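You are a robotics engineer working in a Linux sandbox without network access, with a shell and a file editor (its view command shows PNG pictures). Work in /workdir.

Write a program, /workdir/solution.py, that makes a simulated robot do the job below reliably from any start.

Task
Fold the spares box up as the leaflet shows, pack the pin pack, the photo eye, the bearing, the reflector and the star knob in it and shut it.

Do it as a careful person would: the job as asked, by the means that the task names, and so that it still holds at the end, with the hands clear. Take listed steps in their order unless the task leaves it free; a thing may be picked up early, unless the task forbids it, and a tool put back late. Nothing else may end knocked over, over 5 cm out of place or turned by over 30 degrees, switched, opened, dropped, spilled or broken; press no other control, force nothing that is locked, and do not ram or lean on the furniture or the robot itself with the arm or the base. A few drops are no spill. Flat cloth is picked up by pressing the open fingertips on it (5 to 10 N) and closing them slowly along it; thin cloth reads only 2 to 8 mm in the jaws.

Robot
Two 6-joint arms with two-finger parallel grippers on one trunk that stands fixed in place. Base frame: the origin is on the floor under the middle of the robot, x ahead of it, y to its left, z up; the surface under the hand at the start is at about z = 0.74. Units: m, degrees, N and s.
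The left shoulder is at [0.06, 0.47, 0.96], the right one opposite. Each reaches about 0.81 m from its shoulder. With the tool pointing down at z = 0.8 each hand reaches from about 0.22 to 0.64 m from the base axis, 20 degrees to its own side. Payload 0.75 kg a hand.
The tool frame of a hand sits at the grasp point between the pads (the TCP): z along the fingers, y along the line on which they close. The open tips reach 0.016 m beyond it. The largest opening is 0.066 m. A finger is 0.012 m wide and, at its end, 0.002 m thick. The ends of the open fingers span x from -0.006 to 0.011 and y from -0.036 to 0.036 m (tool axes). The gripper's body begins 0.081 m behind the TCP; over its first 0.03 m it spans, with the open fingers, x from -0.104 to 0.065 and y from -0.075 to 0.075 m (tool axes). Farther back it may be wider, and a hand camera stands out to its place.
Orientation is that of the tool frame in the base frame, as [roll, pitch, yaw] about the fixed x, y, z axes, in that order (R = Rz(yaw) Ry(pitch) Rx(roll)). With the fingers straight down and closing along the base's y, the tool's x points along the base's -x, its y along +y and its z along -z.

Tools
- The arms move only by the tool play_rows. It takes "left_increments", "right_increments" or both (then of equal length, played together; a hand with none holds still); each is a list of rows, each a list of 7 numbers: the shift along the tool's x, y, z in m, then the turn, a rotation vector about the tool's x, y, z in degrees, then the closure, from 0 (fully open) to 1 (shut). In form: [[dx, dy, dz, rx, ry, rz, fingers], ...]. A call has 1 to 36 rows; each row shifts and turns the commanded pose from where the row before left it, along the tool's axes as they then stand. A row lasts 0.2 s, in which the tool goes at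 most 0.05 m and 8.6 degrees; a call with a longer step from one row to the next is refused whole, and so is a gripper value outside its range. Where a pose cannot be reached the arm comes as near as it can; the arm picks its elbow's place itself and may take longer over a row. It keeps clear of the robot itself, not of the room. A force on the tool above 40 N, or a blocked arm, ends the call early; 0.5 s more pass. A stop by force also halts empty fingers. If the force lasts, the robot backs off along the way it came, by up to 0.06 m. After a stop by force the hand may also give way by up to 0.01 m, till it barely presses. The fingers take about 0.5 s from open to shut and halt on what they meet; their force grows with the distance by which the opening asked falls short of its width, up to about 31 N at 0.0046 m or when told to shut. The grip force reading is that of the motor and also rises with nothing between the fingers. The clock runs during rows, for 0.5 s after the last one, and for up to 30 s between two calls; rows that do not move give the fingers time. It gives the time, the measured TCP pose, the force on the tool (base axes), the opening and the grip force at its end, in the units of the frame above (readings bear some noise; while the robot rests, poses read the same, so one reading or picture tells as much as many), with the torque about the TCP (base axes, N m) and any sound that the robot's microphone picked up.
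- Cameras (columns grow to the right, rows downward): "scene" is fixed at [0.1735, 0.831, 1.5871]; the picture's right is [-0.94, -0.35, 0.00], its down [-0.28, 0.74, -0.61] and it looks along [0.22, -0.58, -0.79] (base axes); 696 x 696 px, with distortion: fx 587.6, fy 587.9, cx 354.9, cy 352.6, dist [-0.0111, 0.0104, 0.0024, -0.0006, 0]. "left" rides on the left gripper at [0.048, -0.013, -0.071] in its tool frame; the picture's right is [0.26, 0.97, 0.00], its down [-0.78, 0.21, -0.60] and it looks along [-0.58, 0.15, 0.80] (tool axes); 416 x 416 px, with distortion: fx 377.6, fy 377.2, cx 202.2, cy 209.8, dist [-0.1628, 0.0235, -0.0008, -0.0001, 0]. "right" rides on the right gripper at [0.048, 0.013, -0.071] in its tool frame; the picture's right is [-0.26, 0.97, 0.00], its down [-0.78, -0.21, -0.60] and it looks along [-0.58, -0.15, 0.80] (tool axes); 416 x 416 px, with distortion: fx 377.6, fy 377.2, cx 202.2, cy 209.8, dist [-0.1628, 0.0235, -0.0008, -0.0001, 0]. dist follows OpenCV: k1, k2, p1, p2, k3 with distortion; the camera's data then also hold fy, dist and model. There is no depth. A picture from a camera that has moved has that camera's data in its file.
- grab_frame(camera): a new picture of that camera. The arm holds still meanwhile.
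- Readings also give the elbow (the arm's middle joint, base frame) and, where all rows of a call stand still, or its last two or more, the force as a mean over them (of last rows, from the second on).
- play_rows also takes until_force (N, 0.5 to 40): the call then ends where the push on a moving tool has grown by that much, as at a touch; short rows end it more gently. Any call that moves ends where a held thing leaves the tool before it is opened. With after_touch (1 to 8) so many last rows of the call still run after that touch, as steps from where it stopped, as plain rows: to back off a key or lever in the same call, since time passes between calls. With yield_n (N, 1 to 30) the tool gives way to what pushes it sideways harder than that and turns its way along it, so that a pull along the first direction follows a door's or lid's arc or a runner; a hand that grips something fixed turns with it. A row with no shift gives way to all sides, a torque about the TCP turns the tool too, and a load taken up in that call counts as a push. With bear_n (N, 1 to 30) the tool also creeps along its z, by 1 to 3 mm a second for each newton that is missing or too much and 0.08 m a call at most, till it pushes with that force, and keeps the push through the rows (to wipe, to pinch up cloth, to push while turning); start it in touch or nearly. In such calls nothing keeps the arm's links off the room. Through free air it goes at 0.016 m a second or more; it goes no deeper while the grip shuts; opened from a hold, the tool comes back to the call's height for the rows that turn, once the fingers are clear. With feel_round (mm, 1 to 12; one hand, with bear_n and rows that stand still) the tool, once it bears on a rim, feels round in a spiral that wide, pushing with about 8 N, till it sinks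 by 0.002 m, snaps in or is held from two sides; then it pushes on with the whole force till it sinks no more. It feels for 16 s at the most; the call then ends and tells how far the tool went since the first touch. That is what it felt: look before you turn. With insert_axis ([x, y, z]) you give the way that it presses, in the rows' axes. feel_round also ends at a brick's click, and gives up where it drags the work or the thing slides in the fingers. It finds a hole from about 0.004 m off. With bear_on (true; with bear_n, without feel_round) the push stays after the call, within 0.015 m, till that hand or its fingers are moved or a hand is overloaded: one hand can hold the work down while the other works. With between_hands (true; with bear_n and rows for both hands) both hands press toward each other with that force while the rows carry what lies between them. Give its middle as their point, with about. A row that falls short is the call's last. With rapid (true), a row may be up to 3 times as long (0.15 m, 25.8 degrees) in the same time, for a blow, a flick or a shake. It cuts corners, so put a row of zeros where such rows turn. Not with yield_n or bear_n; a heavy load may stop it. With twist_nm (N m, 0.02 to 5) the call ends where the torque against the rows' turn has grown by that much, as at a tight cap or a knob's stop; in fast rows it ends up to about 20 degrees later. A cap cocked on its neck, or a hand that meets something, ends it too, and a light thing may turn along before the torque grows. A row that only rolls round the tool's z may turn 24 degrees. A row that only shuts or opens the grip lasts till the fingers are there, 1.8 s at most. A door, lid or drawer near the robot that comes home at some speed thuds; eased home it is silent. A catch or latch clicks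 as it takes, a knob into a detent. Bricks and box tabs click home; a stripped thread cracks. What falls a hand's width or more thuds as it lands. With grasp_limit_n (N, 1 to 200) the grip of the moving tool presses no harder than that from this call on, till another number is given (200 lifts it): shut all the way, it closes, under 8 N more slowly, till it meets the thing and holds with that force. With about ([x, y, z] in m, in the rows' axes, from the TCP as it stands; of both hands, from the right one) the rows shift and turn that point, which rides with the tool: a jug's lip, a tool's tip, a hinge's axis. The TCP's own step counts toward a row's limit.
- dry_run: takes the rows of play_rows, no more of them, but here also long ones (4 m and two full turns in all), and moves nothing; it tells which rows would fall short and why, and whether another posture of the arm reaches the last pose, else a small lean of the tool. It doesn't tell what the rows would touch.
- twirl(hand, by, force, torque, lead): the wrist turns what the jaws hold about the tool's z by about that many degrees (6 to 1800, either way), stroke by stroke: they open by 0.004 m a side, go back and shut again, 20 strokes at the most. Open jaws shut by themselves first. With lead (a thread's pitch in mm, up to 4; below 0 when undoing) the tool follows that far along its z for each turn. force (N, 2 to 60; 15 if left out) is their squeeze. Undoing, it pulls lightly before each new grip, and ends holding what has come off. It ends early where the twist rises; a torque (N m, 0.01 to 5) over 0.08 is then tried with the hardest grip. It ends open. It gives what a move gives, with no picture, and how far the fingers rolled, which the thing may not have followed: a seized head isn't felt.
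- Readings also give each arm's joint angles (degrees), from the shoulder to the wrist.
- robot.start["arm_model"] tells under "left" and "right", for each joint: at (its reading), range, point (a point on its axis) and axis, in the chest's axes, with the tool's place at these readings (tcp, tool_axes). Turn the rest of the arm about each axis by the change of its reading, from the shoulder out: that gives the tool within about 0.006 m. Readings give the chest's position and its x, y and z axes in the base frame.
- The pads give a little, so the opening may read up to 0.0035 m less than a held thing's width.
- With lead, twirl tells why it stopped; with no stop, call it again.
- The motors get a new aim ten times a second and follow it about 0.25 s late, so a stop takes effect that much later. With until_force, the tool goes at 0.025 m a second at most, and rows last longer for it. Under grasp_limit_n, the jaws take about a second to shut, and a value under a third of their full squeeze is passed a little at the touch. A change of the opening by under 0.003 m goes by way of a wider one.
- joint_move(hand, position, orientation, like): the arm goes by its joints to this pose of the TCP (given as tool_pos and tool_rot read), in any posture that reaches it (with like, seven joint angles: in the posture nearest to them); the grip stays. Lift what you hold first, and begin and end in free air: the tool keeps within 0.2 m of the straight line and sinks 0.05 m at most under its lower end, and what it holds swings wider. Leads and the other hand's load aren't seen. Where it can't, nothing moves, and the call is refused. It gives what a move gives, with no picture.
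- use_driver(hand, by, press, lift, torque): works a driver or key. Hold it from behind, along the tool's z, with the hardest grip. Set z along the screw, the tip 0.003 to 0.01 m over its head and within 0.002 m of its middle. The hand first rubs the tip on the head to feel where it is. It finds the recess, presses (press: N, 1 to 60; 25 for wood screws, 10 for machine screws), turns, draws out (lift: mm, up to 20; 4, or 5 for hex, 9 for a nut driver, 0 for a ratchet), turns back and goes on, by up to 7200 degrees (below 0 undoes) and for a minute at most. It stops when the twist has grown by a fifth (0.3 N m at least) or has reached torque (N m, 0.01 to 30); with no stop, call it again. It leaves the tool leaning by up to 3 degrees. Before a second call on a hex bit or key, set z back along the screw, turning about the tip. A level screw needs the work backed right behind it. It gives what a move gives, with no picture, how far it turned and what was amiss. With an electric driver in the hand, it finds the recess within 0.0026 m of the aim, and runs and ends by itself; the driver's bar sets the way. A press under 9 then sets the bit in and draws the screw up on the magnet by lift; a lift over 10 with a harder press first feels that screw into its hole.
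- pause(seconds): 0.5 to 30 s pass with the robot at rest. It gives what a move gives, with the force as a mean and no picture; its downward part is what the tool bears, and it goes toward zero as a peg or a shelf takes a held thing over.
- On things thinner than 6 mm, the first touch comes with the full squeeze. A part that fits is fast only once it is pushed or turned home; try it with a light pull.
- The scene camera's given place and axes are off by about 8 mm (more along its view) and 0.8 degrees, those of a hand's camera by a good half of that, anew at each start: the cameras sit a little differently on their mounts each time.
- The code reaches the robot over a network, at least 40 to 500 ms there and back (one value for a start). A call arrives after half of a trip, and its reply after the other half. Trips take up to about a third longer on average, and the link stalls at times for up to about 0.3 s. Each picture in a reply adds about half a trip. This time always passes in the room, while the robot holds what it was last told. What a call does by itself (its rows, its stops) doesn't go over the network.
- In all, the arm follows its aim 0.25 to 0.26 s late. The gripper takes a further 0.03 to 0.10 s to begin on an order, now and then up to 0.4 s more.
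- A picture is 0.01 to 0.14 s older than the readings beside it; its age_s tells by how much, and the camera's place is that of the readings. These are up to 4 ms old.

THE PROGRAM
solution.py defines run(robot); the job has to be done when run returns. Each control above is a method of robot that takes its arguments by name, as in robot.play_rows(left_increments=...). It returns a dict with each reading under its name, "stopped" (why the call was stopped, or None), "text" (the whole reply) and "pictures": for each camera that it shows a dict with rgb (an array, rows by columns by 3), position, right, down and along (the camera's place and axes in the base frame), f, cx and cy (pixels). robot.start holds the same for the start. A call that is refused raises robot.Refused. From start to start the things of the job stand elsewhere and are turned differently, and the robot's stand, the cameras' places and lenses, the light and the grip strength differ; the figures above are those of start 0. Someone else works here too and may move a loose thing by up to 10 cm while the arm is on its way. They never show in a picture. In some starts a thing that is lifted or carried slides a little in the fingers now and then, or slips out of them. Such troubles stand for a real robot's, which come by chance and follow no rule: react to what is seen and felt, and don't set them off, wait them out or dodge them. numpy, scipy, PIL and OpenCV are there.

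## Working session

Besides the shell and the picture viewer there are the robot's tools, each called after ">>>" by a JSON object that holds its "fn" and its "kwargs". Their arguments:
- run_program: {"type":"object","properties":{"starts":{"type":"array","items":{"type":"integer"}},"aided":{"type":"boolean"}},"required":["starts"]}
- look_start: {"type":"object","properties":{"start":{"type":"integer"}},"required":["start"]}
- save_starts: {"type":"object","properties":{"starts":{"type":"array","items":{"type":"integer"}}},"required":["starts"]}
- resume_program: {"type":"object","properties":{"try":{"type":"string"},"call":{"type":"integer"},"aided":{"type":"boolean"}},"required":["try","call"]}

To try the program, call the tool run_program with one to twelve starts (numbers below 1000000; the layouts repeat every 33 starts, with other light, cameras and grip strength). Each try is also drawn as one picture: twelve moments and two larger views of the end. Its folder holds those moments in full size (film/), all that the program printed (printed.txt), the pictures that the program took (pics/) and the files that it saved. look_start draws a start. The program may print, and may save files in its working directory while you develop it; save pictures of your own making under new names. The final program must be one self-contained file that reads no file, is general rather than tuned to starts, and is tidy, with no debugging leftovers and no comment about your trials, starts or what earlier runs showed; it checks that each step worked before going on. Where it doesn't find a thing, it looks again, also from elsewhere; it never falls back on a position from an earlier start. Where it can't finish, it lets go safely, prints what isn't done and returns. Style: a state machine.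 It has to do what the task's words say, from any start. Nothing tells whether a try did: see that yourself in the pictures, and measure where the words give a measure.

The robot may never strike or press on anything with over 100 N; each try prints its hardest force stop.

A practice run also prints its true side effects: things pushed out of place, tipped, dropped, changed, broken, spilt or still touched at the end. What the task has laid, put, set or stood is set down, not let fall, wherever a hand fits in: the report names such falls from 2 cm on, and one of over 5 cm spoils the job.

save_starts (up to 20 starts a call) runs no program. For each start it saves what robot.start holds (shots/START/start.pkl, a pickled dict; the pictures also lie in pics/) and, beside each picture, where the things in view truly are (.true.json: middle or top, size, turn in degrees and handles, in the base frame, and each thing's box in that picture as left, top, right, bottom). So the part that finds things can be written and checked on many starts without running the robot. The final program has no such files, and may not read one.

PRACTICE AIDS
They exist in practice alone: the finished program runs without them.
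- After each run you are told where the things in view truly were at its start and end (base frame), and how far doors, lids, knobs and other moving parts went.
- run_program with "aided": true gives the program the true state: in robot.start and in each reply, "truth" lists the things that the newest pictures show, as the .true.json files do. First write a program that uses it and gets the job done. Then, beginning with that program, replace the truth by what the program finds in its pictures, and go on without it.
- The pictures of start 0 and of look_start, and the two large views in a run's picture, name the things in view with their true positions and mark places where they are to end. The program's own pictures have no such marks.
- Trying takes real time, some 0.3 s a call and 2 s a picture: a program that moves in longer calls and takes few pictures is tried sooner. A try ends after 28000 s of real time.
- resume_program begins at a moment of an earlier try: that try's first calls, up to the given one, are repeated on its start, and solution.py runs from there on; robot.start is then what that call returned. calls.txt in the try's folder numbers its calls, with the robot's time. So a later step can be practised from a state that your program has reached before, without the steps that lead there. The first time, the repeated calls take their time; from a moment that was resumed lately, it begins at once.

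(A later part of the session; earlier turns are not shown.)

```bash
cd /workdir; cat lib/k_folder.py
```

```text
# ---------------------------------------------------------------- the folds

PIN_FORCE = 20.0


def profile(box, tip, lean, gap, finger=1, push=None, pitch=0):
    """A waypoint in the box's middle plane: the rear (1) or front (-1) fingertip at (y, z), the tips leaning to the rear."""
    middle = np.array(tip) - finger * gap / 2 * vec(cos(lean), sin(lean))
    return to(box.at(0, *middle), box.R @ tool(0, lean, 90) @ rot(pitch * Y), gap, None if push is None else box.R @ vec(0, *push))


def on_outside(name, distance, off=0, **fold):
    """(y, z) in the box's axes of a point on the outer face of the lid or its flap, at a distance from their crease."""
    return Box(np.zeros(3), np.eye(3), fold).on(name, 0, PANELS[name][1][1] + distance, -CARD / 2 - off)[1:]


class Folder(Handler):
    """The strokes that fold the box."""

    # ---- flaps that lie on the table

    def plan_crease(self, hand, name, box):
        """The best way to work a crease on a box standing so, with its margin."""
        cloud, plans = self.obstacles(box=False), []
        for along, pitch in product((0, -30, 30) if 'side' in name else (0,), (0, 10, -10, 20, -20)):
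            crease = Crease(box, hand, name, along, pitch)
            inside = crease.stance(42)
            poses = [crease.inner(-inside, z, -2, WIDEST) for z in (3, 75)] + [crease.inner(-35, 3, roll, 50) for roll in (14, 28, 42)]
            support = self.table.margin(crease.point(WIDEST - inside, 0)) - 3
            plans.append((min(support, self.ease(hand, poses, cloud)) - abs(pitch) / 20 - abs(along) / 60, crease))
        return max(plans, key=lambda plan: plan[0])

    def work(self, crease, peak=135):
        """Works a crease once more, and looks how far it then stays folded."""
        hand, arm = crease.hand, self.arm[crease.hand]
        p, R = crease.inner(-crease.stance(42), 75, 0, WIDEST)[:2]
        if np.linalg.norm(arm.p - p) > 40 or np.linalg.norm(rotvec(arm.R.T @ R)) > 20:
            self.rest(OTHER[hand])
            self.travel(hand, p, R, WIDEST)
            self.look(hand, shift=4)
            crease.follow(self.box)
        flatten = peak >= 135 and crease.fold > (58 if 'side' in crease.name else 48)
        inside, roll = crease.stance(crease.length + 4 if flatten else 42), 0 if flatten else -1.7 if crease.fold < 5 else -1
        self.move(**{hand: [crease.inner(-inside, crease.length * sin(min(crease.fold, 90)) + 12, roll, WIDEST)]}, free=True)
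        self.look(hand)
        crease.follow(self.box)
        self.move(**{hand: [crease.inner(-inside, 6, roll, WIDEST)]})
        self.move(**{hand: [crease.inner(-inside, CARD, roll, WIDEST), to(push=-PIN_FORCE * Z)]}, stride=4)
        pinned, fold = self.inner_finger(crease), crease.fold
        try:
            if flatten:
                self.flatten(crease, inside)
            else:
                self.doubt(crease.name, *((10, 0, 24) if fold < 5 else (42, 28, 56, fold, 70) if fold < 31 else
                                          (0.53 * peak, 0.42 * peak, 0.64 * peak, fold)))
                self.stroke(crease, inside, self.ground_outer_finger(crease, inside, roll), peak)
        except Stopped:
            pass
        self.belief.expect_box(self.box.p + 0.7 * (self.inner_finger(crease) - pinned) * heading(crease.heading))
        self.unpin(crease)
        self.look(hand, 'scene', shift=9)

    def inner_finger(self, crease):
        arm = self.arm[crease.hand]
        p, R = arm.pose
        return (p - crease.origin) @ heading(crease.heading) - arm.opening / 2 * abs(R[:, 1] @ heading(crease.heading))

    def ground_outer_finger(self, crease, inside, roll):
        """Rolls the pinned hand till its torque tells that the outer fingertip just clears the table."""
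        def tipping():
            return self.arm[crease.hand].torque @ heading(crease.heading + 90)
        while crease.fold < 3 and tipping() > 0.1 and roll > -6:
            roll -= 0.7
            self.move(**{crease.hand: [crease.inner(-inside, CARD, roll, WIDEST)]})
        while tipping() < 0.4 and roll < 2:
            roll += 0.4
            self.move(**{crease.hand: [crease.inner(-inside, CARD, roll, WIDEST)]})
        return roll

    def stroke(self, crease, inside, roll, peak):
        """The outer finger takes the flap by its edge and lifts it as the hand rolls about the inner finger."""
        hand, fold = crease.hand, crease.fold
        fresh = fold < 5
        end = roll + (42 if crease.name == 'inner' else 27) * crease.length / 63 if fresh else 42
        rolls, width, grip = np.linspace(roll, end, 9)[1:], crease.contact(inside, fold, roll)[0], 16.5 if fresh else 11
        if fold < 31:
            gap = crease.contact(inside, crease.rolling(inside, fold, roll, rolls)[-1], end)[0] - 10
            self.move(**{hand: [crease.inner(-inside, CARD, roll, width, gap), to(), to()]}, grip=grip)
            inside += np.clip(self.arm[hand].opening + 1.5 - width, -3, 3)
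            path = [crease.inner(-inside, CARD, r, crease.contact(inside, f, r)[0] - 1.5, gap, crease.force(min(3, (r + 3) / 4), PIN_FORCE))
                    for f, r in zip(crease.rolling(inside, fold, roll, rolls), rolls)]
        else:
            widths = [crease.contact(inside, np.interp(r, [roll, end], [fold + 10, peak]), r)[0] for r in rolls]
            path = [crease.inner(-inside, CARD, roll, width - 2, width - 6), to(), to()]
            path += [crease.inner(-inside, CARD, r, w, w - 2, crease.force(3, PIN_FORCE)) for w, r in zip(widths, rolls)]
        self.move(**{hand: path}, turn=1.5 if fresh else 2.7, grip=grip)
        if fresh:
            self.wait(3)

    def flatten(self, crease, inside):
        """Bends a flap that already stands right over towards its parent, and keeps it so for a moment.

        A side cannot go as far as a wing, as its ears then meet the walls and splay.
        """
        def way(fold, roll, push):
            return crease.inner(-inside, CARD, roll, min(WIDEST, crease.contact(inside, fold, roll)[0]), None, push)
        start, side = min(crease.fold, 95), 'side' in crease.name
        self.doubt(crease.name, *((87, 97, 76) if side else (98, 85, 110)), crease.fold)
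        for ear in ('front ear', 'back ear') * side:
            self.doubt(ear + crease.name[-1], -14, -32, 0)
        path = [way(f, np.interp(f, [start, 115, 150, 172], [0, 40, 40, 15]), crease.force(np.interp(f, [start, 100, 135, 160], [0, 4, 4, 0]), PIN_FORCE))
                for f in np.linspace(start, 161 if side else 172, 15)]
        self.move(**{crease.hand: path}, turn=3, grip=25)
        self.wait(6 if side else 1)
        self.move(**{crease.hand: [way(f, r, -PIN_FORCE * Z) for f, r in ((140, 28), (110, 20), (85, 5))]})

    def unpin(self, crease):
        """Rolls the hand upright about the inner finger as the jaws open, and lifts it."""
        arm = self.arm[crease.hand]
        u, width = self.inner_finger(crease), arm.opening
        roll = np.degrees(np.arcsin(arm.R[:, 2] @ heading(crease.heading)))
        push = -min(0.8 * PIN_FORCE, np.linalg.norm(arm.push)) * Z
        self.move(**{crease.hand: [crease.inner(u, CARD, roll, width, arm.gap, push)]})
        arm.gap = width
        path = [crease.inner(u, CARD, roll * (1 - t), width + (WIDEST - width) * t)
                for t in np.linspace(0, 1, max(3, int((WIDEST - width) / 6)))[1:]]
        self.move(**{crease.hand: path + [to(), to(push=0), crease.inner(u, 75, 0, WIDEST)]}, turn=8, free=True)

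    # ---- ears and walls

    def sweep(self, hand, name, seconds):
        """Sweeps an ear round with the shut fingers, then opens them astride the side and squeezes ear and side together."""
        sign, end = 1 if name.endswith('+') else -1, 1 if name.startswith('back') else -1
        radius, level = 37, 24

        def axes():
            return self.box.R @ tool(-90 * end, 25, -90 * end)

        def way(fold, outer=95, off=0):
            x, y = 89.5 - radius * sin(fold) + (10 + off) * cos(fold), 76 + radius * cos(fold) + (10 + off) * sin(fold)
            outer = max(outer, x)
            return to(self.box.at(sign * (x + outer) / 2, end * y, level), axes(), outer - x)
        self.travel(hand, way(min(self.box.fold[name], 85))[0] + 55 * Z, axes(), WIDEST)
        self.look(hand, shift=2)
        start = min(self.box.fold[name], 85)
        p, R, gap, _ = way(start, off=7 if start > 20 else 13)
        self.move(**{hand: [to(p + 45 * Z, R, gap), to(), to(), to(p)]}, stride=10, free=True, grip=200)
        if self.arm[hand].pose[0][2] > level + 6:
            self.doubt(name, start, start - 20, start + 20)
            raise Trouble(f'the fingers came down on the {name[:-1]}')
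        self.doubt(name, 97, 82, 112, 60, start)
        pinch = self.box.at(sign * 85.5, end * (78 - radius), level)
        self.move(**{hand: [way(f, np.interp(f, [110, 150], [95, 91])) for f in np.linspace(start, 150, 16)]
                     + [to(pinch, gap=0), to(), to()]}, stride=8)
        self.wait(seconds)
        overlook = self.aimed(hand, self.box.at(sign * 50, end * 85, 25), 190, self.box.yaw - 90 * end, 55)
        self.move(**{hand: [to(gap=22), to(), to(), to(pinch + 48 * Z), to(*overlook, WIDEST)]}, stride=15, free=True)
        self.look(hand, 'scene')

    def roll(self):
        """The right hand scoops the front wall up, rolls the inner wall over and in, and presses its tabs home."""
        arm = self.arm['right']

        def scoop():
            return [profile(self.box, (-79 - r * cos(a), CARD / 2 + r * sin(a)), lean, 0) for r, a, lean in (
                (104, 1, 36), (90, 1, 36), (85, 7, 36), (80, 14, 38), (77, 25, 40), (77, 37, 40), (77, 50, 37), (77, 63, 32), (77, 76, 26), (77, 88, 20))]

        def astride(y, z, lean, outer, push=(0, 0)):
            return profile(self.box, (y, z), lean, (y - outer) / cos(lean), push=push)
        self.travel('right', scoop()[0][0] + 60 * Z, scoop()[0][1], WIDEST)
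        self.look('right', shift=2)
        self.move(right=[to(gap=0), to(), to(scoop()[0][0] + 10 * Z), scoop()[0]], stride=10, free=True, grip=200)
        self.doubt('front', 89, 60, 45, 30, 15, 0)
        self.doubt('top', 80, 60, 45, 30, 15, 0)
        self.doubt('inner', 99, 70, 55, 40, 25, 10)
        self.move(right=scoop()[1:], stride=8, turn=4, grip=200)
        for stage in ([(-90, 60, 20, -90), (-78, 58, 20, -78, (5, 0)), (-67, 55, 20, -88, (6, -7)), (-64, 48, 15, -88, (2, -12))],
                      [(-61, 42, 10, -88, (0, -11))], [(-54, 34, 5, -88, (0, -7)), (-47, 25, 0, -87, (0, -5))],
                      [(-47, 14, 0, -85, (0, -2)), (-50, 7, 0, -83)]):
            self.move(right=[astride(*way) for way in stage], stride=4, turn=4)
        self.move(right=[astride(-57, 6, 0, -82), astride(-62, 6, 0, -81), to(gap=0), to(), to()], stride=4)
        clicks = self.clicks
        for force in (6, 12, 18):
            self.move(right=[to(self.box.at(0, -74, 6), push=force * Z), to(), to()])
            if arm.opening < 10:
                break
        for force in (10, 20, 27):
            if self.clicks < clicks + 2:
                self.move(right=[to(push=-force * Z), to(), to()])
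        overlook = self.aimed('right', self.box.at(0, -85, 35), 200, self.box.yaw + 30, 55)
        self.move(right=[to(push=0), to(gap=40), to(), to(), to(self.box.at(0, -74, 85), gap=WIDEST), to(*overlook)], stride=15, free=True)
        self.look('right', 'scene')
        return self.clicks > clicks

    def lift_lid(self):
        """The left hand pinches the flap and lifts the lid by it, so that a finger can get under the lid afterwards."""
        def way(angle, out=22):
            box, flap = self.box, max(self.box.fold['flap'], 42)
            return to(box.but({'back': 0.65 * angle, 'lid': 0.35 * angle, 'flap': flap}).on('flap', 0, 272.5 + out),
                      box.R @ tool(0, 90 - angle - flap, -90))
        self.travel('left', *way(0, 72)[:2], 44)
        self.look('left')
        self.move(left=[to(*way(0, 60)[:2], 34), way(0)], stride=10, free=True)
        self.move(left=[to(gap=0), to(), to()], grip=200)
        if not 0.7 < self.arm['left'].opening < 6:
            raise Trouble('the flap is not in the fingers')
        path = [way(a) for a in (*np.linspace(0, 55, 10), 44, 33, 22)] + [to(gap=34), to(), to(), way(22, 75), to(gap=WIDEST)]
        self.doubt('back', 13, 25, 0, 37)
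        self.doubt('lid', 0, 12)
        self.move(left=path, stride=15, free=True)
        self.look('left', 'scene')

    def push_up(self):
        """The left hand slides under the lid and pushes the back wall upright for a moment."""
        box, start = self.box, max(20, self.box.fold['back'] + self.box.fold['lid'] - 10)
        path = [profile(box, on_outside('lid', np.interp(t, [30, 90], [120, 50]), np.interp(t, [20, 65], [22, 0]),
                                        back=0.85 * t, lid=0.15 * t), -50, 0) for t in np.linspace(start, 107, 12)]
        self.travel('left', box.at(0, 315, 50), path[0][1], 0)
        self.move(left=[to(box.at(0, 305, 10)), to(box.at(0, 255, 12))], stride=12, free=True)
        self.doubt('back', 43, 55, 30, 67, 15)
        self.doubt('lid', 2, 14, 28)
        self.move(left=path, stride=15)
        self.wait(5)
        self.move(left=path[:1:-1] + [to(path[2][0] + box.R @ vec(0, 110, 10))], free=True)
        self.rest('left')
        self.look('scene', 'right')

    def lean_lid(self):
        """With the right hand as a stop before the box, the left one leans the lid over and stays astride its crease."""
        box = self.box

        def way(t):
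            back = min(0.85 * t, 90)
            tip = on_outside('lid', np.interp(t, [40, 95], [120, 57]), np.interp(t, [20, 65], [22, 0]), back=back, lid=t - back)
            return profile(self.box, tip, -np.interp(t, [105, 140], [50, 42]), np.interp(t, [80, 110], [0, 64]), -1,
                           np.interp(t, [60, 105], [0, 6]) * vec(-sin(t), cos(t)))
        self.rest('left')
        self.travel('right', box.at(0, -105, 90), box.R @ tool(0, 40, 90), WIDEST)
        self.look('right', 'scene', shift=4)
        self.move(right=[to(gap=0), to()] + [profile(self.box, (y, 36), 40, 0) for y in (-95, -82)], stride=10, free=True, grip=200)
        self.travel('left', way(35)[0] + box.R @ vec(0, 85, 0), way(35)[1], 0)
        self.doubt('back', 90, 75, 60, 45)
        self.doubt('lid', 52, 38, 66, 20, 5)
        self.move(left=[way(t) for t in np.linspace(35, 142, 16)], stride=15)
        self.insist('left', 1.5, 12, 2)

    def tuck(self):
        """The right hand takes lid and flap between its fingers, bends the flap under and leads it in behind the front wall."""
        def astride(front, rear, push=None):
            span = np.subtract(rear, front)
            return profile(self.box, front, bearing(span), np.linalg.norm(span), -1, push, -15)

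        def way(lid, flap, push=None, off=0):
            front = on_outside('flap', 27, off, back=90, lid=lid, flap=flap)
            return astride(front, on_outside('lid', np.clip(50 - front[0], 112, 136), off, back=90, lid=lid), push)

        def low(y, z, lid, push=None):
            return astride((y, z), on_outside('lid', 112, back=90, lid=lid), push)
        over = way(56, self.box.fold['flap'])
        self.move(right=[to(self.box.at(0, -125, 45)), to(self.box.at(0, -125, 175), over[1], 50), to(over[0] + 55 * Z)], free=True)
        self.look('right', 'scene', enough=0.35)
        flap = self.box.fold['flap']
        self.doubt('lid', 93, 60, 45, 75, 30)
        self.doubt('flap', 86, 65, 50)
        self.doubt('back', 88, 55, 70, 42)
        self.move(right=[way(56, flap, off=10)] + [way(lid, flap, (0, -2)) for lid in (56, 62, 68)], stride=8)
        self.insist('right', 1.5, 6, 1)
        self.move(left=[to(push=-1.5 * self.box.R[:, 1]), to()])
        self.move(right=[way(68, flap + t * (112 - flap), (4 * t, -3)) for t in np.linspace(0, 1, 8)], stride=5)
        self.insist('right', 2, 9, 1)
        self.move(right=[way(73, 108), low(-64.5, 55, 77.5), low(-67, 55, 80)], stride=4)
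        self.move(right=[low(-78, 56, 84, (0, -4)), to(), to()], stride=4)
        self.move(right=[low(-90, 52, 91, (0, -8)), to(), to()], stride=4)
        self.wait(10)
        self.move(right=[to(push=0), to(self.arm['right'].p + 70 * Z)], stride=10, free=True)
        self.move(left=[to(push=0), to(self.arm['left'].p + self.box.R @ vec(0, 50, 50))], stride=10, free=True)
```

```bash
cd /workdir; cat lib/b_box.py lib/e_arm.py
```

```text
# ---------------------------------------------------------------- the box

CARD = 3.0


def both_ways(half):
    """An outline from its half on the +x side."""
    return half + [(-x, y) for x, y in reversed(half)]


def box_panels():
    """Each panel of the flat blank: its parent, a point of its crease, the way out from the crease, its outline.

    The base is centred on the origin and +y points to the lid. Names end in + or - by their side of the x axis.
    """
    panels = {
        'base': (None, (0, 0), (0, 0), both_ways([(86.5, -79), (86.5, 79)])),
        'front': ('base', (0, -79), (0, -1), both_ways([(87.2, -126.3), (87.2, -84), (86, -79)])),
        'top': ('front', (0, -124), (0, -1), both_ways([(83.3, -131), (83.3, -124)])),
        'inner': ('top', (0, -131), (0, -1), both_ways([(80.2, -175), (83.5, -131)])),
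        'back': ('base', (0, 79), (0, 1), both_ways([(85.7, 79), (85.7, 124)])),
        'lid': ('back', (0, 124), (0, 1), both_ways([(82.5, 124), (82.5, 272.5)])),
        'flap': ('lid', (0, 272.5), (0, 1), both_ways([(77, 272.5), (65.5, 310)])),
    }
    paired = {
        'side': ('base', (86.5, 0), (1, 0), [(86.5, -76), (131.5, -76), (131.5, 76), (86.5, 76)]),
        'front ear': ('side', (109, -76), (0, -1), [(88.5, -136), (119.5, -136), (129.5, -115), (129.5, -76), (88.5, -76)]),
        'back ear': ('side', (109, 76), (0, 1), [(88.5, 76), (129.5, 76), (129.5, 109), (119, 129), (88.5, 129)]),
        'wing': ('lid', (82.5, 200), (1, 0), [(82.5, 130), (94, 135), (103, 145), (119, 172), (119, 252), (82.5, 267)]),
    }
    for sign, mark in ((1, '+'), (-1, '-')):
        for name, (parent, at, out, outline) in paired.items():
            panels[name + mark] = (parent + mark if parent in paired else parent, (sign * at[0], at[1]),
                                   (sign * out[0], out[1]), [(sign * x, y) for x, y in outline][::sign])
    return panels


PANELS = box_panels()
NAMES = list(PANELS)
CREASES = NAMES[1:]


def carried_by(name):
    """The creases between the base and a panel."""
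    return [] if name == 'base' else [name] + carried_by(PANELS[name][0])


class Box:
    """Where the box stands (p: the middle of the base's underside, R: its axes) and how far each crease is folded."""

    def __init__(self, p, R, fold=None):
        self.p, self.R = np.array(p, float), np.array(R, float)
        self.fold = {**dict.fromkeys(CREASES, 0.0), **(fold or {})}

    def but(self, fold=None):
        return Box(self.p, self.R, {**self.fold, **(fold or {})})

    @property
    def yaw(self):
        return bearing(self.R[:, 0])

    def at(self, x, y, z=0):
        return self.p + self.R @ vec(x, y, z)

    def local(self, point):
        return (point - self.p) @ self.R

    def frames(self):
        """For each panel the turn and shift that take the flat blank's middle plane to its place."""
        frames = {'base': (self.R, self.at(0, 0, CARD / 2))}
        for name in CREASES:
            parent, at, out, _ = PANELS[name]
            R, t = frames[parent]
            turn = rot(self.fold[name] * vec(out[1], -out[0], 0))
            at = vec(*at, 0)
            frames[name] = R @ turn, t + R @ (at - turn @ at)
        return frames

    def on(self, name, x, y, z=0):
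        """A point of the flat blank (z from its middle plane) as it now lies with its panel."""
        R, t = self.frames()[name]
        return t + R @ vec(x, y, z)


# ---------------------------------------------------------------- moving the arms

WIDEST, LEAST_CHANGE = 66.0, 3.3
JOINT_GIVE = vec(0.73, 0.22, 0.25, 1.05, 0.7, 4.0)  # degrees for each newton metre


class Trouble(Exception):
    """A step cannot be done as planned."""


class Stopped(Trouble):
    """The robot ended a move early."""


def trailing(q, way):
    """How far each joint's aim must lead for the joint to rest at q after moving the given way (-1 to 1)."""
    upper, fore = sin(q[1] + BEND), sin(q[1] + q[2])
    high = vec(0.3, -0.3 - 0.3 * upper, 0.05, 0.25, 0.2, 0.3)
    low = vec(-0.28, -0.39 - 1.25 * upper - 0.79 * fore, -0.85, -0.05, -0.05, -0.25)
    return (high + low) / 2 + way * (high - low) / 2


def to(p=None, R=None, gap=None, push=None):
    """A waypoint: place and axes of the fingertips, gap between them, force to exert. None keeps what was before."""
    return p, R, gap, None if push is None else np.zeros(3) + push


def raised(hand, p, R, height):
    """The pose lifted to at least a height, and drawn in as far as the arm's length then asks."""
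    p = vec(p[0], p[1], max(p[2], height))
    for _ in range(10):
        if room(hand, p, R) < 0.5:
            p = p + 5 * unit((SHOULDER[hand] - p) * (1, 1, 0))
    return p, R


class Arm:
    """Turns true fingertip poses into rows, allowing for the joints' offsets, friction and give."""

    def __init__(self, rig, hand):
        self.rig, self.hand = rig, hand
        self.way, self.push, self.load = np.zeros(6), np.zeros(3), None
        self.gap = self.order = min(self.opening, WIDEST)
        self.settle()

    @property
    def joints(self):
        return inverse(self.hand, *read_pose(self.rig.readings, self.hand))

    @property
    def pose(self):
        return forward(self.hand, self.joints + self.rig.belief.offsets(self.hand))

    @property
    def opening(self):
        return self.rig.readings[self.hand + '_opening'] * 1000

    @property
    def squeeze(self):
        return self.rig.readings[self.hand + '_finger_force']

    @property
    def torque(self):
        return np.array(self.rig.readings[self.hand + '_wrist_torque'])

    def solids(self):
        """The corners of blocks that hold the whole arm as it stands."""
        joints, _, p, R = chain(self.hand, self.joints + self.rig.belief.offsets(self.hand))
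        cube = (2 * CORNERS - 1) * 0.8 * LINK_RADIUS
        links = [np.r_[start + cube, end + cube] for start, end in zip(joints[1:3], joints[2:4])]
        return links + list(block_corners(hand_blocks(self.opening), p, R))

    def cloud(self):
        """Points all over the hand and the forearm."""
        joints, _, p, R = chain(self.hand, self.joints + self.rig.belief.offsets(self.hand))
        hand = [np.stack(np.meshgrid(*[np.linspace(a, b, int((b - a) / 25) + 2) for a, b in block.T]), -1).reshape(-1, 3)
                for block in hand_blocks(self.opening)]
        forearm = np.linspace(joints[2], joints[3], 10)[:, None] + LINK_RADIUS * np.r_[np.eye(3), -np.eye(3)]
        return np.r_[p + np.concatenate(hand) @ R.T, forearm.reshape(-1, 3)]

    def settle(self):
        """In free air: takes the arm's aim to be the one that leaves it where it now rests."""
        self.goal = self.joints
        self.aim = forward(self.hand, self.goal + trailing(self.goal, self.way))
        self.p, self.R = self.pose

    def halt(self):
        """After a stop the robot aims where it stands."""
        self.goal, self.aim, self.push = self.joints, read_pose(self.rig.readings, self.hand), np.zeros(3)
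        self.p, self.R = self.pose
        if self.squeeze < 3:
            self.gap = self.order = min(self.opening, WIDEST)

    def solve(self, p, R):
        if room(self.hand, p, R) < 0:
            raise Trouble(f'the {self.hand} hand cannot reach {p.round()}')
        return inverse(self.hand, p, R) - self.rig.belief.offsets(self.hand)

    def steps(self, waypoints, stride, turn):
        p, R, gap, push = self.p, self.R, self.gap, self.push
        steps = []
        for waypoint in waypoints:
            p1, R1, gap1, push1 = (old if new is None else new for old, new in zip((p, R, gap, push), waypoint))
            swing = rotvec(R.T @ R1)
            need = max(np.linalg.norm(p1 - p) / stride, np.linalg.norm(swing) / turn, np.linalg.norm(push1 - push) / 4)
            count = max(1, int(np.ceil(need - 1e-6)))
            steps += [(p + (p1 - p) * t, R @ rot(swing * t), gap + (gap1 - gap) * t, push + (push1 - push) * t)
                      for t in np.arange(1, count + 1) / count]
            p, R, gap, push = p1, R1, gap1, push1
        return steps

    def orders(self, gaps):
        """The gripper's orders for a run of gaps: it answers a small change by opening first, so changes are pooled."""
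        orders = [gaps[-1]]
        for gap in gaps[-2::-1]:
            orders.append(gap if abs(gap - orders[-1]) > LEAST_CHANGE else orders[-1])
        return [self.order if abs(order - self.order) <= LEAST_CHANGE else order for order in orders[::-1]]

    def row(self, step, order):
        q = self.solve(*step[:2])
        load = np.degrees(jacobian(self.hand, q)[0]).T @ step[3] / 1000
        loaded = min(1, np.linalg.norm(step[3]) / 8)
        self.way = np.clip(self.way + (q - self.goal) / 0.08, -1, 1)
        way = (1 - loaded) * self.way + loaded * 0.6 * np.clip(load / 2, -1, 1)
        p, R = forward(self.hand, q + JOINT_GIVE * load + trailing(q, way))
        p0, R0 = self.aim
        shift = (p - TIP_BEYOND_TCP * R[:, 2] - p0 + TIP_BEYOND_TCP * R0[:, 2]) @ R0
        turn = rotvec(R0.T @ R)
        shift, turn = shift * min(1, 49.5 / (np.linalg.norm(shift) + 1e-9)), turn * min(1, 8.5 / (np.linalg.norm(turn) + 1e-9))
        R = R0 @ rot(turn)
        self.goal, self.aim = q, (p0 + R0 @ shift + TIP_BEYOND_TCP * (R - R0)[:, 2], R)
        self.p, self.R, self.gap, self.push = step
        self.order = order
        return [float(v) for v in (*shift / 1000, *turn, np.clip(1 - order / WIDEST, 0, 1))]


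class Rig:
    """The robot: both arms, the cameras and the belief that ties them to the box."""

    def __init__(self, robot):
        self.robot, self.readings, self.clicks = robot, robot.start, 0
        self.belief = Belief(robot.start)
        self.arm = {hand: Arm(self, hand) for hand in HANDS}

    def move(self, stride=25.0, turn=6.0, free=False, grip=None, holding=False, **moves):
        """Leads the named hands through their waypoints together, with the grip's force limited to grip from then on.

        Card that slips from the fingers stops the robot; the move then goes on, unless a hand is meant to hold something.
        """
        options = {} if grip is None else {'grasp_limit_n': grip}
        paths = {hand: self.arm[hand].steps(waypoints, stride, turn) for hand, waypoints in moves.items()}
        length, done, slips = max(map(len, paths.values())), 0, 0
        for hand, path in paths.items():
            path += [path[-1]] * (length - len(path))
            for step in path:
                self.arm[hand].solve(*step[:2])
            paths[hand] = list(zip(path, self.arm[hand].orders([step[2] for step in path])))
            holding |= self.arm[hand].load is not None
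        while done < length:
            rows = {hand + '_increments': [self.arm[hand].row(*step) for step in path[done:done + 36]] for hand, path in paths.items()}
            self.readings = self.robot.play_rows(**rows, **options)
            self.clicks += self.readings['text'].count('click')
            reason = self.readings['stopped'] or ('a pose was out of reach' if 'out of reach' in self.readings['text'] else '')
            if not reason:
                done += 36
                continue
            for hand in HANDS:
                if hand in paths or hand + ' hand' in reason:
                    self.arm[hand].halt()
            slipped = re.search(r'row (\d+).*left the tool', reason)
            if holding or not slipped or slips > 2:
                raise Stopped(reason)
            done, slips = done + int(slipped[1]) - 1, slips + 1
        if free:
            for hand in paths:
                self.arm[hand].settle()

    def wait(self, seconds):
        self.readings = self.robot.pause(seconds=seconds)

    def insist(self, hand, tolerance=1.0, most=25.0, tries=3):
        """Pushes harder or softer till a loaded hand stands where it was sent; gives the way still missing."""
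        arm = self.arm[hand]
        for _ in range(tries):
            miss = arm.p - arm.pose[0]
            if np.linalg.norm(miss) < tolerance:
                break
            J = jacobian(hand, arm.goal)[0]
            push = arm.push + np.linalg.solve(J * JOINT_GIVE @ np.degrees(J).T / 1000, miss)
            self.move(**{hand: [to(push=push * min(1, most / np.linalg.norm(push))), to()]})
        return arm.p - arm.pose[0]

    def aimed(self, hand, target, distance, azimuth, elevation, spin=0):
        """The fingertips' pose at which the hand camera looks at a target, along a heading and downwards."""
        along = cos(elevation) * heading(azimuth) - sin(elevation) * Z
        right = heading(azimuth + 90)
        at, axes = self.belief.seat[hand]
        R = rot(spin * along) @ np.c_[right, np.cross(along, right), along] @ axes.T
        return target - distance * along - R @ at, R

    def picture(self, camera):
        return self.mask(self.belief.adopt(View(camera, self.robot.grab_frame(camera=camera)['pictures'][camera])))

    def mask(self, view):
        """Marks what the arms hide in a scene picture."""
        if view.camera == 'scene':
            for solid in self.arm['left'].solids() + self.arm['right'].solids():
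                cv2.fillConvexPoly(view.arms, cv2.convexHull(view.project(solid).round().astype(np.int32)), 1)
            view.hidden = np.maximum(view.hidden, view.arms)
        return view
```

```bash
cd /workdir; cat lib/l_job.py lib/f_fold.py
```

```text
# ---------------------------------------------------------------- the job, as a state machine

MOST_TROUBLES = 24
READY_TO_PACK = {**dict.fromkeys(CREASES, 90), 'back': 43, 'lid': 2, 'flap': 45}


class Job(Folder):
    """Each state looks at what is still to do, does one step of it, checks that step and names the next state."""

    # What each state is for, and how often it may come up.
    STATES = {
        'survey': ('finding the box and the parts', 4),
        'calibrate': ('matching the hands to the cameras', 6),
        'make_room': ('moving the parts out of the way', 20),
        'fold_sides': ('folding up the sides', 30),
        'fold_front_ears': ('folding in the front ears', 24),
        'roll_front': ('rolling the front wall in', 6),
        'crease_lid': ('creasing the wings and the flap', 32),
        'fold_back_ears': ('folding in the back ears', 12),
        'raise_back': ('raising the back wall', 10),
        'pack': ('packing the parts', 28),
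        'shut': ('shutting the lid', 6),
    }

    def __init__(self, robot):
        super().__init__(robot)
        self.state, self.visits, self.troubles, self.shaken = 'survey', Counter(), 0, False
        self.calibrated, self.origin = set(), None

    def run(self):
        while self.state:
            self.visits[self.state] += not self.shaken
            if self.visits[self.state] > self.STATES[self.state][1] or self.troubles > MOST_TROUBLES:
                return self.give_up()
            self.step()
        print('The box is folded, packed and shut.')

    def step(self):
        try:
            if self.shaken:
                self.recover()
            else:
                self.state = getattr(self, self.state)()
        except (Trouble, self.robot.Refused) as trouble:
            print(f'Trouble while {self.STATES[self.state][0]}: {trouble}')
            self.troubles, self.shaken = self.troubles + 1, True

    def clear_hands(self):
        """Puts back what is held, lets go of the box and goes to rest."""
        for hand in ('right', 'left'):
            arm = self.arm[hand]
            if arm.load and arm.opening > arm.load.width - 10:
                place, p, R = self.origin
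                self.travel(hand, p + 25 * Z, R)
                self.set_down(hand, place, p, R)
            arm.load = None
            self.withdraw(hand)
        self.rest('right', 'left')

    def recover(self):
        self.clear_hands()
        if self.box_found:
            self.take_stock()
        self.shaken = False

    def give_up(self):
        states = list(self.STATES)
        print('Not done: ' + ', '.join(self.STATES[state][0] for state in states[states.index(self.state):]) + '.')
        for _ in range(3):
            try:
                return self.clear_hands()
            except (Trouble, self.robot.Refused) as trouble:
                print(f'Trouble while letting go: {trouble}')

    def take_stock(self):
        """With the arms at rest: finds the box, the table's edges and the parts anew."""
        view, before = self.picture('scene'), self.box
        self.find_box(view)
        self.table = Table(view)
        for part in self.parts:
            if part.packed:
                part.p, part.yaw = self.box.at(*before.local(part.p)), part.yaw + self.box.yaw - before.yaw
        self.find_parts(view)

    # ---- where the box is worked on

    def stand(self, fold=None):
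        """The box squared up before the robot, where both arms reach it and its wings lie on the table."""
        x = max(self.table.near + 134, 388)
        return Box(vec(x, 15 - 0.6 * (x - 388), 0), np.eye(3), {**self.box.fold, **(fold or {})})

    def sweep_of(self, *boxes):
        """The outline of the table that the box covers on its way through these places."""
        return hull_of(np.concatenate([np.r_[box_cloud(box), [box.at(0, -195 if box.fold['front'] < 60 else -100)]] for box in boxes]))

    def shift_one(self, parts, *boxes):
        """Moves one of the parts out of the box's way to its stand through these places, if need be from hand to hand."""
        way, later = self.sweep_of(self.box, *boxes, self.stand({'side-': 85, 'side+': 85})), self.stand(READY_TO_PACK)
        for part in parts:
            if self.shift(part, way, later, 'right', 'right') or self.shift(part, way, later, 'left', 'left'):
                return
            if all(grip.hand == 'left' for grip in self.grips(part)) and self.shift(part, self.sweep_of(self.box), self.box, 'left', 'right'):
                return
        raise Trouble(f'there is no way to move the {parts[0].name}')

    def clear_way(self, *boxes):
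        """Moves one part that lies in the box's way through these places, if any does; tells whether one did."""
        self.hunt_parts()
        way = self.sweep_of(self.box, *boxes)
        in_the_way = [part for part in self.parts if not part.packed and outside(way, part.points()).min() < 14]
        if in_the_way:
            self.shift_one(in_the_way, *boxes)
        return bool(in_the_way)

    def bring(self, goal):
        for hand in HANDS:
            self.let_go(hand)
        if self.clear_way(goal):
            return
        if max(self.box.fold['side-'], self.box.fold['side+']) > 60:
            self.carry(goal)
        else:
            self.drag(goal.p)

    def in_place(self):
        """Tells whether the box is at its stand; if not, takes a step to bring it there."""
        x, y, _ = self.box.p - self.stand().p
        if -34 < x < 20 and abs(y) < 25 and abs(self.box.yaw) < 6:
            return True
        self.bring(self.stand())
        return False

    # ---- the states

    def survey(self):
        self.rest(*HANDS)
        self.take_stock()
        return 'calibrate'

    def calibrate(self):
        """Each hand camera sees the blank from three postures, which tells how far that arm's readings are off."""
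        hand = next(hand for hand in HANDS if hand not in self.calibrated)
        self.rest(OTHER[hand])
        target = min((self.box.at(0, y) for y in (-70, 200)), key=lambda p: p[1] if hand == 'right' else 0)
        options, used = self.viewpoints(hand, target, (230, 300, 380, 460, 540)), []
        for _ in range(min(5, len(options))):
            choice = max(options, key=lambda o: -o[0] / 4 + (min(np.linalg.norm(o[2] - wrist) for wrist in used) if used
                                                            else -abs(o[2][0]) - abs(o[2][2])))
            options = [option for option in options if option is not choice]
            self.travel(hand, *choice[1], WIDEST)
            if self.sight_box(hand):
                used.append(choice[2])
            if len(used) == 3:
                break
        else:
            raise Trouble(f'the {hand} camera does not see the box well')
        self.calibrated.add(hand)
        if len(self.calibrated) < len(HANDS):
            return 'calibrate'
        self.rest(hand)
        self.take_stock()
        return 'make_room'

    def make_room(self):
        """Working the sides draws the blank to and fro, so it needs some room."""
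        shifted = [Box(self.box.at(x, 0), self.box.R) for x in (-30, 20)]
        return 'make_room' if self.clear_way(*shifted) else 'fold_sides'

    def fold_sides(self):
        """The nearer side comes first, as working the farther one draws the blank towards the table's edge."""
        sides = sorted((name for name in ('side-', 'side+') if self.box.fold[name] < 80), key=lambda name: self.box.on(name, *PANELS[name][1])[0])
        if not sides:
            return 'fold_front_ears'
        for name in sorted(sides, key=lambda name: self.box.fold[name] < 5):
            margin, crease = self.plan_crease('left', name, self.box)
            if margin > (2 if crease.fold < 5 else 0):
                self.work(crease)
                return 'fold_sides'
        turning = max(self.box.fold['side-'], self.box.fold['side+']) > 60
        places = [Box(vec(max(self.table.near + 150, 388), y, 0), np.eye(3) if turning else self.box.R, self.box.fold)
                  for y in sorted(range(20, 381, 60), key=lambda y: abs(y - self.box.p[1]))]
        self.bring(max(places, key=lambda box: min(8, max(self.plan_crease('left', name, box)[0] for name in sides))))
        return 'fold_sides'

    def fold_front_ears(self):
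        """The inner wall is first lifted a little, so that a finger can get under it later."""
        if not self.in_place():
            return 'fold_front_ears'
        crease = self.plan_crease('right', 'inner', self.box)[1]
        ears = [name for name in ('front ear-', 'front ear+') if self.box.fold[name] < 84]
        if crease.fold < 7:
            self.let_go('left')
            self.work(crease)
        elif ears:
            self.hold('left', 25, 35, 21)
            self.sweep('right', ears[0], 3)
        else:
            return 'roll_front'
        return 'fold_front_ears'

    def roll_front(self):
        if self.in_place():
            self.hold('left', 25, 35, 21)
            clicked = self.roll()
            if clicked and self.box.fold['front'] > 82:
                self.let_go('left')
                return 'crease_lid'
        return 'roll_front'

    def crease_lid(self):
        """The wings are bent well past square to clear the sides; the flap stays springy, as its spring holds the lid shut."""
        names = [name for name, least in (('wing-', 93), ('wing+', 93), ('flap', 38)) if self.box.fold[name] < least]
        if not names:
            return 'fold_back_ears'
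        margin, crease = self.plan_crease('left', names[0], self.box)
        if margin > 0:
            self.work(crease, 105 if names[0] == 'flap' else 135)
        else:
            self.bring(self.stand())
        return 'crease_lid'

    def fold_back_ears(self):
        ears = [name for name in ('back ear-', 'back ear+') if self.box.fold[name] < 88]
        if not ears:
            return 'raise_back'
        if self.in_place():
            self.hold('right', -8, 30, 18)
            self.sweep('left', ears[0], 4)
        return 'fold_back_ears'

    def raise_back(self):
        fold = self.box.fold
        if fold['back'] > 32:
            self.let_go('right')
            return 'pack'
        if self.in_place():
            self.hold('right', -8, 30, 18)
            if fold['back'] + 0.77 * fold['lid'] < 8:
                self.lift_lid()
            else:
                self.push_up()
        return 'raise_back'

    def astray(self, part):
        """Tells whether a part is still to be packed, or lies so far off its berth that it is in the way."""
        if not part.packed:
            return True
        x, y, _ = self.box.local(part.points()).T
        return bool(np.abs(x).max() > 73 or y.min() < -64 or y.max() > 68 or abs(self.box.local(part.p)[0] - part.berth[0]) > 8)

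    def pack(self):
        self.hunt_parts()
        parts = list(filter(self.astray, self.parts))
        if not parts:
            return 'shut'
        if self.in_place():
            for part in parts:
                if plan := self.packing_plan(part):
                    self.stow(part, *plan)
                    break
            else:
                self.shift_one(parts)
        return 'pack'

    def shut(self):
        if self.box.fold['lid'] < 86 and self.in_place():
            self.lean_lid()
            self.tuck()
            self.rest('left')
        self.wait(8)
        self.look('right', 'scene', shift=6, enough=0.4)
        if self.box.fold['lid'] + self.box.fold['back'] < 175:
            return 'shut'
        self.rest(*HANDS)
        return None


def run(robot):
    Job(robot).run()


# ---------------------------------------------------------------- folding a flap that lies on the table, with one hand

class Crease:
    """The upright plane across a crease whose parent panel lies on the table: u points outwards, z up.

    The inner finger stands on the parent and the outer finger works the flap. Roll swings the tips outwards.
    """

    def __init__(self, box, hand, name, along, pitch):
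        self.hand, self.name, self.along, self.pitch = hand, name, along, pitch
        self.follow(box)
        facing = bearing(self.origin - SHOULDER[hand])
        self.side = 1 if abs(wrap(self.heading - 90 - facing)) < 90 else -1

    def follow(self, box):
        """Takes place and fold from the box. The inner wall and the narrow wall top before it count as one flap."""
        parent, at, out, _ = PANELS['top' if self.name == 'inner' else self.name]
        self.length = (np.subtract(PANELS[self.name][3], at) @ out).max()
        self.fold = box.fold['top'] + 0.87 * box.fold['inner'] if self.name == 'inner' else box.fold[self.name]
        self.origin = box.on(parent, *(at + self.along * vec(-out[1], out[0]))) * (1, 1, 0)
        self.heading = bearing(box.R @ vec(*out, 0))

    def point(self, u, z):
        return self.origin + u * heading(self.heading) + z * Z

    def axes(self, roll):
        return tool(self.heading - 90 * self.side, roll, self.heading) @ rot(self.pitch * max(0, roll) / 42 * Y)

    def force(self, inwards, down):
        return -inwards * heading(self.heading) - down * Z

    def inner(self, u, z, roll, width, gap=None, push=None):
        """The waypoint that puts the inner finger's tip at (u, z)."""
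        tip = self.point(u + width / 2 * cos(roll), z + width / 2 * sin(roll))
        return to(tip, self.axes(roll), width if gap is None else gap, push)

    def skin(self, fold):
        """(u, z) of the edge of the flap's outer face."""
        return vec(self.length * cos(fold) + CARD / 2 * sin(fold), CARD / 2 + self.length * sin(fold) - CARD / 2 * cos(fold))

    def stance(self, most):
        """How far inside the crease the inner finger can stand with the outer one just clear of the flap."""
        return min(WIDEST - 2.5 - self.skin(max(self.fold, 0))[0], most)

    def contact(self, inside, fold, roll):
        """The gap at which the outer finger meets the flap, and how far above its tip the flap's edge then is."""
        u, z = self.skin(fold) + (inside, -CARD)
        width, depth = u * cos(roll) + z * sin(roll), z * cos(roll) - u * sin(roll)
        if fold - roll > 90:
            width = (inside * sin(fold) + CARD / 2) / sin(fold - roll)
        return width, depth

    def rolling(self, inside, fold, roll, rolls):
        """The folds that the flap passes when its edge sticks to the rolling outer finger."""
        folds = np.arange(0.0, 135, 0.25)
        depth = self.contact(inside, fold, roll)[1]
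        return [folds[np.argmin([abs(self.contact(inside, f, r)[1] - depth) for f in folds])] for r in rolls]
```

```bash
cd /workdir; cat lib/x_dev.py mk tmp/lg.py tmp/show.py tmp/ov.py
```

```text
import pickle, sys, time, traceback
ASSIST=True
np.set_printoptions(precision=1,suppress=True,linewidth=200)
TN={'left side':'side-','right side':'side+','left front ear':'front ear-','right front ear':'front ear+','left back ear':'back ear-','right back ear':'back ear+','front wall':'front','wall top':'top','inner wall':'inner','back wall':'back','lid':'lid','left lid wing':'wing-','right lid wing':'wing+','lid flap':'flap'}
PARTN=('pin pack','photo eye','bearing','reflector','star knob')
KINDS=('Belief','Arm','Table','Part','Job')
def freeze(o,memo):
    if type(o).__name__ in KINDS:
        if id(o) not in memo:
            memo[id(o)]=d={'__kind':type(o).__name__}
            d.update({k:freeze(v,memo) for k,v in o.__dict__.items() if k not in('robot','readings')})
        return memo[id(o)]
    if type(o) is dict: return {k:freeze(v,memo) for k,v in o.items()}
    if type(o) in(list,tuple): return type(o)(freeze(v,memo) for v in o)
    return o
def thaw(o,memo):
    if type(o) is dict and '__kind' in o:
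        if id(o) not in memo:
            C=globals()[o['__kind']]; memo[id(o)]=x=C.__new__(C)
            x.__dict__.update({k:thaw(v,memo) for k,v in o.items() if k!='__kind'})
        return memo[id(o)]
    if type(o) is dict: return {k:thaw(v,memo) for k,v in o.items()}
    if type(o) in(list,tuple): return type(o)(thaw(v,memo) for v in o)
    return o
def slim(r): return {k:v for k,v in r.items() if k not in('pictures','truth','arm_model')}
LOG=open('log.txt','w')
def say(*a,loud=False):
    print(*a,file=LOG,flush=True)
    if loud: _print(*a)
_print=print
class Spy:
    def __init__(s,robot): s.r=robot; s.start=robot.start; s.Refused=robot.Refused; s.log=[]; s.parts={}; s.last=robot.start; s.fold=dict.fromkeys(CREASES,0.0); s.box=None; s.n=0; s.note(robot.start); s.job=None; s.seen={}; s.calls=[]
    def note(s,r):
        for t in r.get('truth',[]):
            if t['name'] in PARTN: s.parts[t['name']]=t
            if t['name']=='spares box': s.box=t
            elif t['name'][11:] in TN: s.fold[TN[t['name'][11:]]]=t['now']; getattr(s,'seen',{})[TN[t['name'][11:]]]=s.n
    def __getattr__(s,name):
        if name=='seen': raise AttributeError
        def call(**kw):
            r=getattr(s.r,name)(**kw); s.n+=1
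            if name=='grab_frame':
                s.note(r); c=kw['camera']; pic=dict(r['pictures'][c]); pic['png']=cv2.imencode('.png',pic.pop('rgb'))[1].tobytes()
                s.log.append(dict(tag=s.job.state,cam=c,pic=pic,n=s.n,last=slim(s.last),truth={t['name']:t for t in r.get('truth',[])},fold=dict(s.fold),belief=freeze(s.job.belief.copy(),{}),unsure=dict(s.job.unsure)))
            else:
                s.last=r; fr=sys._getframe(1); names=[]
                while fr and len(names)<4: names.append(fr.f_code.co_name); fr=fr.f_back
                s.calls.append(dict(n=s.n,who=names,kw=kw,r=slim(r),cmd={h:(a.p,a.R,a.gap,a.push) for h,a in s.job.arm.items()},off={h:s.job.belief.offsets(h) for h in HANDS},box=(s.job.box.p,s.job.box.R)))
                for l in r['text'].split('\n'):
                    if l and not l.startswith(('time:','left_','right_','chest','stops so')) and 'joints allow' not in l: say(f'   MSG#{s.n}',l[:130])
            return r
        return call
def truth_line(g):
    s=g.robot; b=g.box
    if not s.box: return ''
    d=from_metres(s.box['centre'])-b.p
    return f"err{d[:2]} {wrap(s.box['yaw']-b.yaw):.1f} "+' '.join(f'{k}={b.fold[k]:.0f}({a:.0f})' for k,a in s.fold.items() if abs(a-b.fold[k])>3.5 and s.seen.get(k,-9)>s.n-3)
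def spy_on(C,name,after=None,before=None):
    f=getattr(C,name)
    def g(self,*a,**k):
        if before: before(self,*a,**k)
        r=f(self,*a,**k)
        if after: after(self,r,*a,**k)
        return r
    setattr(C,name,g)
def believed(g,belief,views):
    say(f"  #{g.robot.n} look {'+'.join(v.camera[0] for v in views)} {belief.matched.sum()}/{belief.missed.sum()} {truth_line(g)}",' '.join(f'->{k}={belief.box.fold[k]:.0f}' for k in g._u))
def assist(g):
    s=g.robot
    for k,a in s.fold.items():
        if ASSIST and s.seen.get(k,-9)>s.n-2 and abs(a-g.box.fold[k])>15: say(f'  ASSIST {k} {g.box.fold[k]:.0f}->{a:.0f}'); g.belief.expect_fold(k,a,2)
spy_on(Bench,'believe',after=lambda g,r,b,v:(believed(g,b,v),assist(g)),before=lambda g,b,v:setattr(g,'_u',list(g.unsure)))
def fitted(g,r,*a,**k):
    if r.agreement()<0.55: say(f'  #{g.robot.n} poor fit {r.matched.sum()}/{r.missed.sum()}')
spy_on(Bench,'best_fit',after=fitted)
for nm in ('stow','take'): spy_on(Handler,nm,before=lambda g,*a,nm=nm:say(f' #{g.robot.n} {nm}',a[0].name,a[0].p[:2],*([a[1].hand,np.array(a[1][2:]),*a[2:]] if nm!='shift' else [])))
for nm in ('carry','drag'): spy_on(Handler,nm,before=lambda g,a,nm=nm:say(f' #{g.robot.n} {nm} from',g.box.p[:2],round(g.box.yaw),'to',getattr(a,'p',a)[:2]))
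spy_on(Folder,'work',before=lambda g,c,*a:say(f' #{g.robot.n} work {c.name} {c.fold:.0f} along{c.along} pitch{c.pitch} at',g.box.p[:2],round(g.box.yaw)))
for nm in ('sweep','roll','lift_lid','push_up','lean_lid','tuck'): spy_on(Folder,nm,before=lambda g,*a,nm=nm:say(f' #{g.robot.n} {nm}',*a))
spy_on(Rig,'insist',after=lambda g,r,h,*a:say('   insist',h,r,g.arm[h].push))
def spotted(p,r,view,reach):
    s=SPY[0]; t=s.parts.get(p.name)
    if view.camera!='scene' or not r or not t or np.linalg.norm((from_metres(t['centre'])-p.p)[:2])>12: say(f'   spot {p.name} {view.camera[0]} {r}',*([p.p[:2],'err',(from_metres(t['centre'])-p.p)[:2],round(wrap(t['yaw']-p.yaw,180)) if p.period else '',f"z{t['centre'][2]*1000-740:.0f} tilt{t['tilt']}"] if t and p.p is not None else []))
spy_on(Part,'spot',after=spotted)
SPY=[]
def print(*a,**k):
    if k: return _print(*a,**k)
    say(f'#{SPY[0].n}',*[str(x).replace('Trouble while ','').split('; the comm')[0][:110] for x in a],loud=True)
def stepping(g):
    s=g.robot
    pickle.dump(dict(job=freeze(g,{}),readings=slim(g.readings),n=s.n,fold=s.fold,box=s.box,parts=s.parts),open(f'ck_{s.n}.pkl','wb'))
    tag='recover' if g.shaken else g.state
    if tag!=getattr(s,'tag_'): say(f"#{s.n} t={g.readings['time']:.0f} [{time.time()-T0:.0f}s cpu {time.process_time()-C0:.0f}] {tag}",loud=False); s.tag_=tag
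    if STOP and g.state==STOP and not g.shaken: raise KeyboardInterrupt
spy_on(Job,'step',before=stepping)
def run(robot):
    global T0,C0
    T0=time.time(); C0=time.process_time(); spy=Spy(robot); spy.tag_=None; SPY[:]=[spy]
    if RESUME:
        import base64; st=pickle.loads(base64.b64decode(RESUME)); g=thaw(st['job'],{}); g.robot=spy; g.readings=st['readings']; spy.fold,spy.box,spy.n,spy.parts=st['fold'],st['box'],st['n'],st['parts']
        for old,new in zip(g.parts,spare_parts()): old.__dict__.update({k:v for k,v in new.__dict__.items() if k not in('p','yaw','packed')})
    else: g=Job(spy)
    spy.job=g
    try: main(g) if 'main' in globals() else g.run()
    except KeyboardInterrupt: pass
    except Exception: say(traceback.format_exc()[-1500:],loud=True)
    finally:
        say(f"END #{spy.n} t={g.readings['time']:.0f} real {time.time()-T0:.0f}s cpu {time.process_time()-C0:.0f}s",g.state,dict(g.visits),loud=True)
        pickle.dump(spy.log,open('log.pkl','wb')); pickle.dump(spy.calls,open('calls.pkl','wb'))
#!/bin/bash
# mk [-s STOPSTATE] [-r NNN_startS/ck_N] [-e dev/eX.py] | mk final
cd /workdir
if [ "$1" = final ]; then cat lib/[a-w]_*.py > solution.py; python -c "import ast;ast.parse(open('solution.py').read())"; exit; fi
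S=None; R=; E=/dev/null
while getopts "s:r:e:" o; do case $o in s) S="'$OPTARG'";; r) R=$OPTARG;; e) E=$OPTARG;; esac; done
cat lib/[a-w]_*.py lib/x_dev.py $E > solution.py; echo "STOP=$S" >> solution.py
if [ -n "$R" ]; then echo "RESUME='$(base64 -w0 runs/$R.pkl)'" >> solution.py; else echo "RESUME=None" >> solution.py; fi
python -c "import ast;ast.parse(open('solution.py').read())"
import sys,pickle,numpy as np,os,glob,builtins
os.makedirs('/tmp/g',exist_ok=True); os.chdir('/tmp/g')
src=''.join(open(f).read() for f in sorted(glob.glob('/workdir/lib/[a-w]_*.py')))
exec(compile(src,'lib','exec'))
_dev=open('/workdir/lib/x_dev.py').read(); exec(_dev[_dev.index('TN='):_dev.index('def slim')])
np.set_printoptions(precision=1,suppress=True,linewidth=200)
def log(run): return pickle.load(open(f'/workdir/runs/{run}/log.pkl','rb'))
def rgb(e): return cv2.imdecode(np.frombuffer(e['pic']['png'],np.uint8),1)
def belief(e): return thaw(e['belief'],{})
def view(e,b=None):
    b=b or belief(e); return b.adopt(View(e['cam'],dict(e['pic'],rgb=rgb(e))))
def ck(run,n):
    st=pickle.load(open(f'/workdir/runs/{run}/ck_{n}.pkl','rb')); g=thaw(st['job'],{}); g.readings=st['readings']; return g
def sheet(ims,cols=4,size=416,name='m'):
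    ims=[cv2.resize(i,(size,size),interpolation=cv2.INTER_AREA if len(i)>size else cv2.INTER_CUBIC) for i in ims]; ims+=[ims[0]*0]*(-len(ims)%cols)
    cv2.imwrite(f'/workdir/tmp/{name}.png',np.vstack([np.hstack(ims[i:i+cols]) for i in range(0,len(ims),cols)])[...,::-1])
def label(im,t): im=np.ascontiguousarray(im); cv2.putText(im,str(t),(4,int(len(im)/22)),0,len(im)/800,(255,255,0),1+len(im)//600); return im
def crop(e,r=150):
    im=rgb(e)
    if e['cam']!='scene': return im
    b=belief(e); v=view(e,b); u=np.clip(v.project(b.box.at(0,60)).astype(int),r,696-r); return v.rgb[u[1]-r:u[1]+r,u[0]-r:u[0]+r]
"""show.py RUN:n,n,n ..."""
exec(open('/workdir/tmp/lg.py').read())
ims=[]
for a in sys.argv[1:]:
    run,ns=a.split(':'); L=log(run)
    for n in ns.split(','):
        e=min(L,key=lambda e:abs(e['n']-int(n))); ims.append(label(cv2.resize(crop(e),(416,416),interpolation=cv2.INTER_CUBIC),f"{run[-7:]} #{e['n']}"))
sheet(ims,cols=min(4,len(ims)))
"""ov.py [t] RUN:n,n ... overlays of refits (t: with the true folds)"""
_a=__import__('sys').argv[1:]; __name__='x'; exec(open('/workdir/tmp/relook.py').read())
ims=[]; T=False
for a in _a:
    if a in 'tf': T=a=='t'; continue
    run,ns=a.split(':'); G=groups(log(run))
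    for n in ns.split(','):
        grp=min(G,key=lambda g:abs(g[-1]['n']-int(n)))
        if T:
            for e in grp: e['belief']['x'][FOLDS]=[grp[-1]['fold'][k] for k in CREASES]; e['unsure']={}
        b,views=refit(grp); print(n,b.matched.sum(),b.missed.sum(),{k:(round(b.box.fold[k]),round(t),int(b.matched[NAMES.index(k)]),int(b.missed[NAMES.index(k)])) for k,t in grp[-1]['fold'].items() if abs(t-b.box.fold[k])>3})
        ims+=[label(overlay(b,v),n) for v in views]
sheet(ims,cols=min(3,len(ims)),size=520)
```

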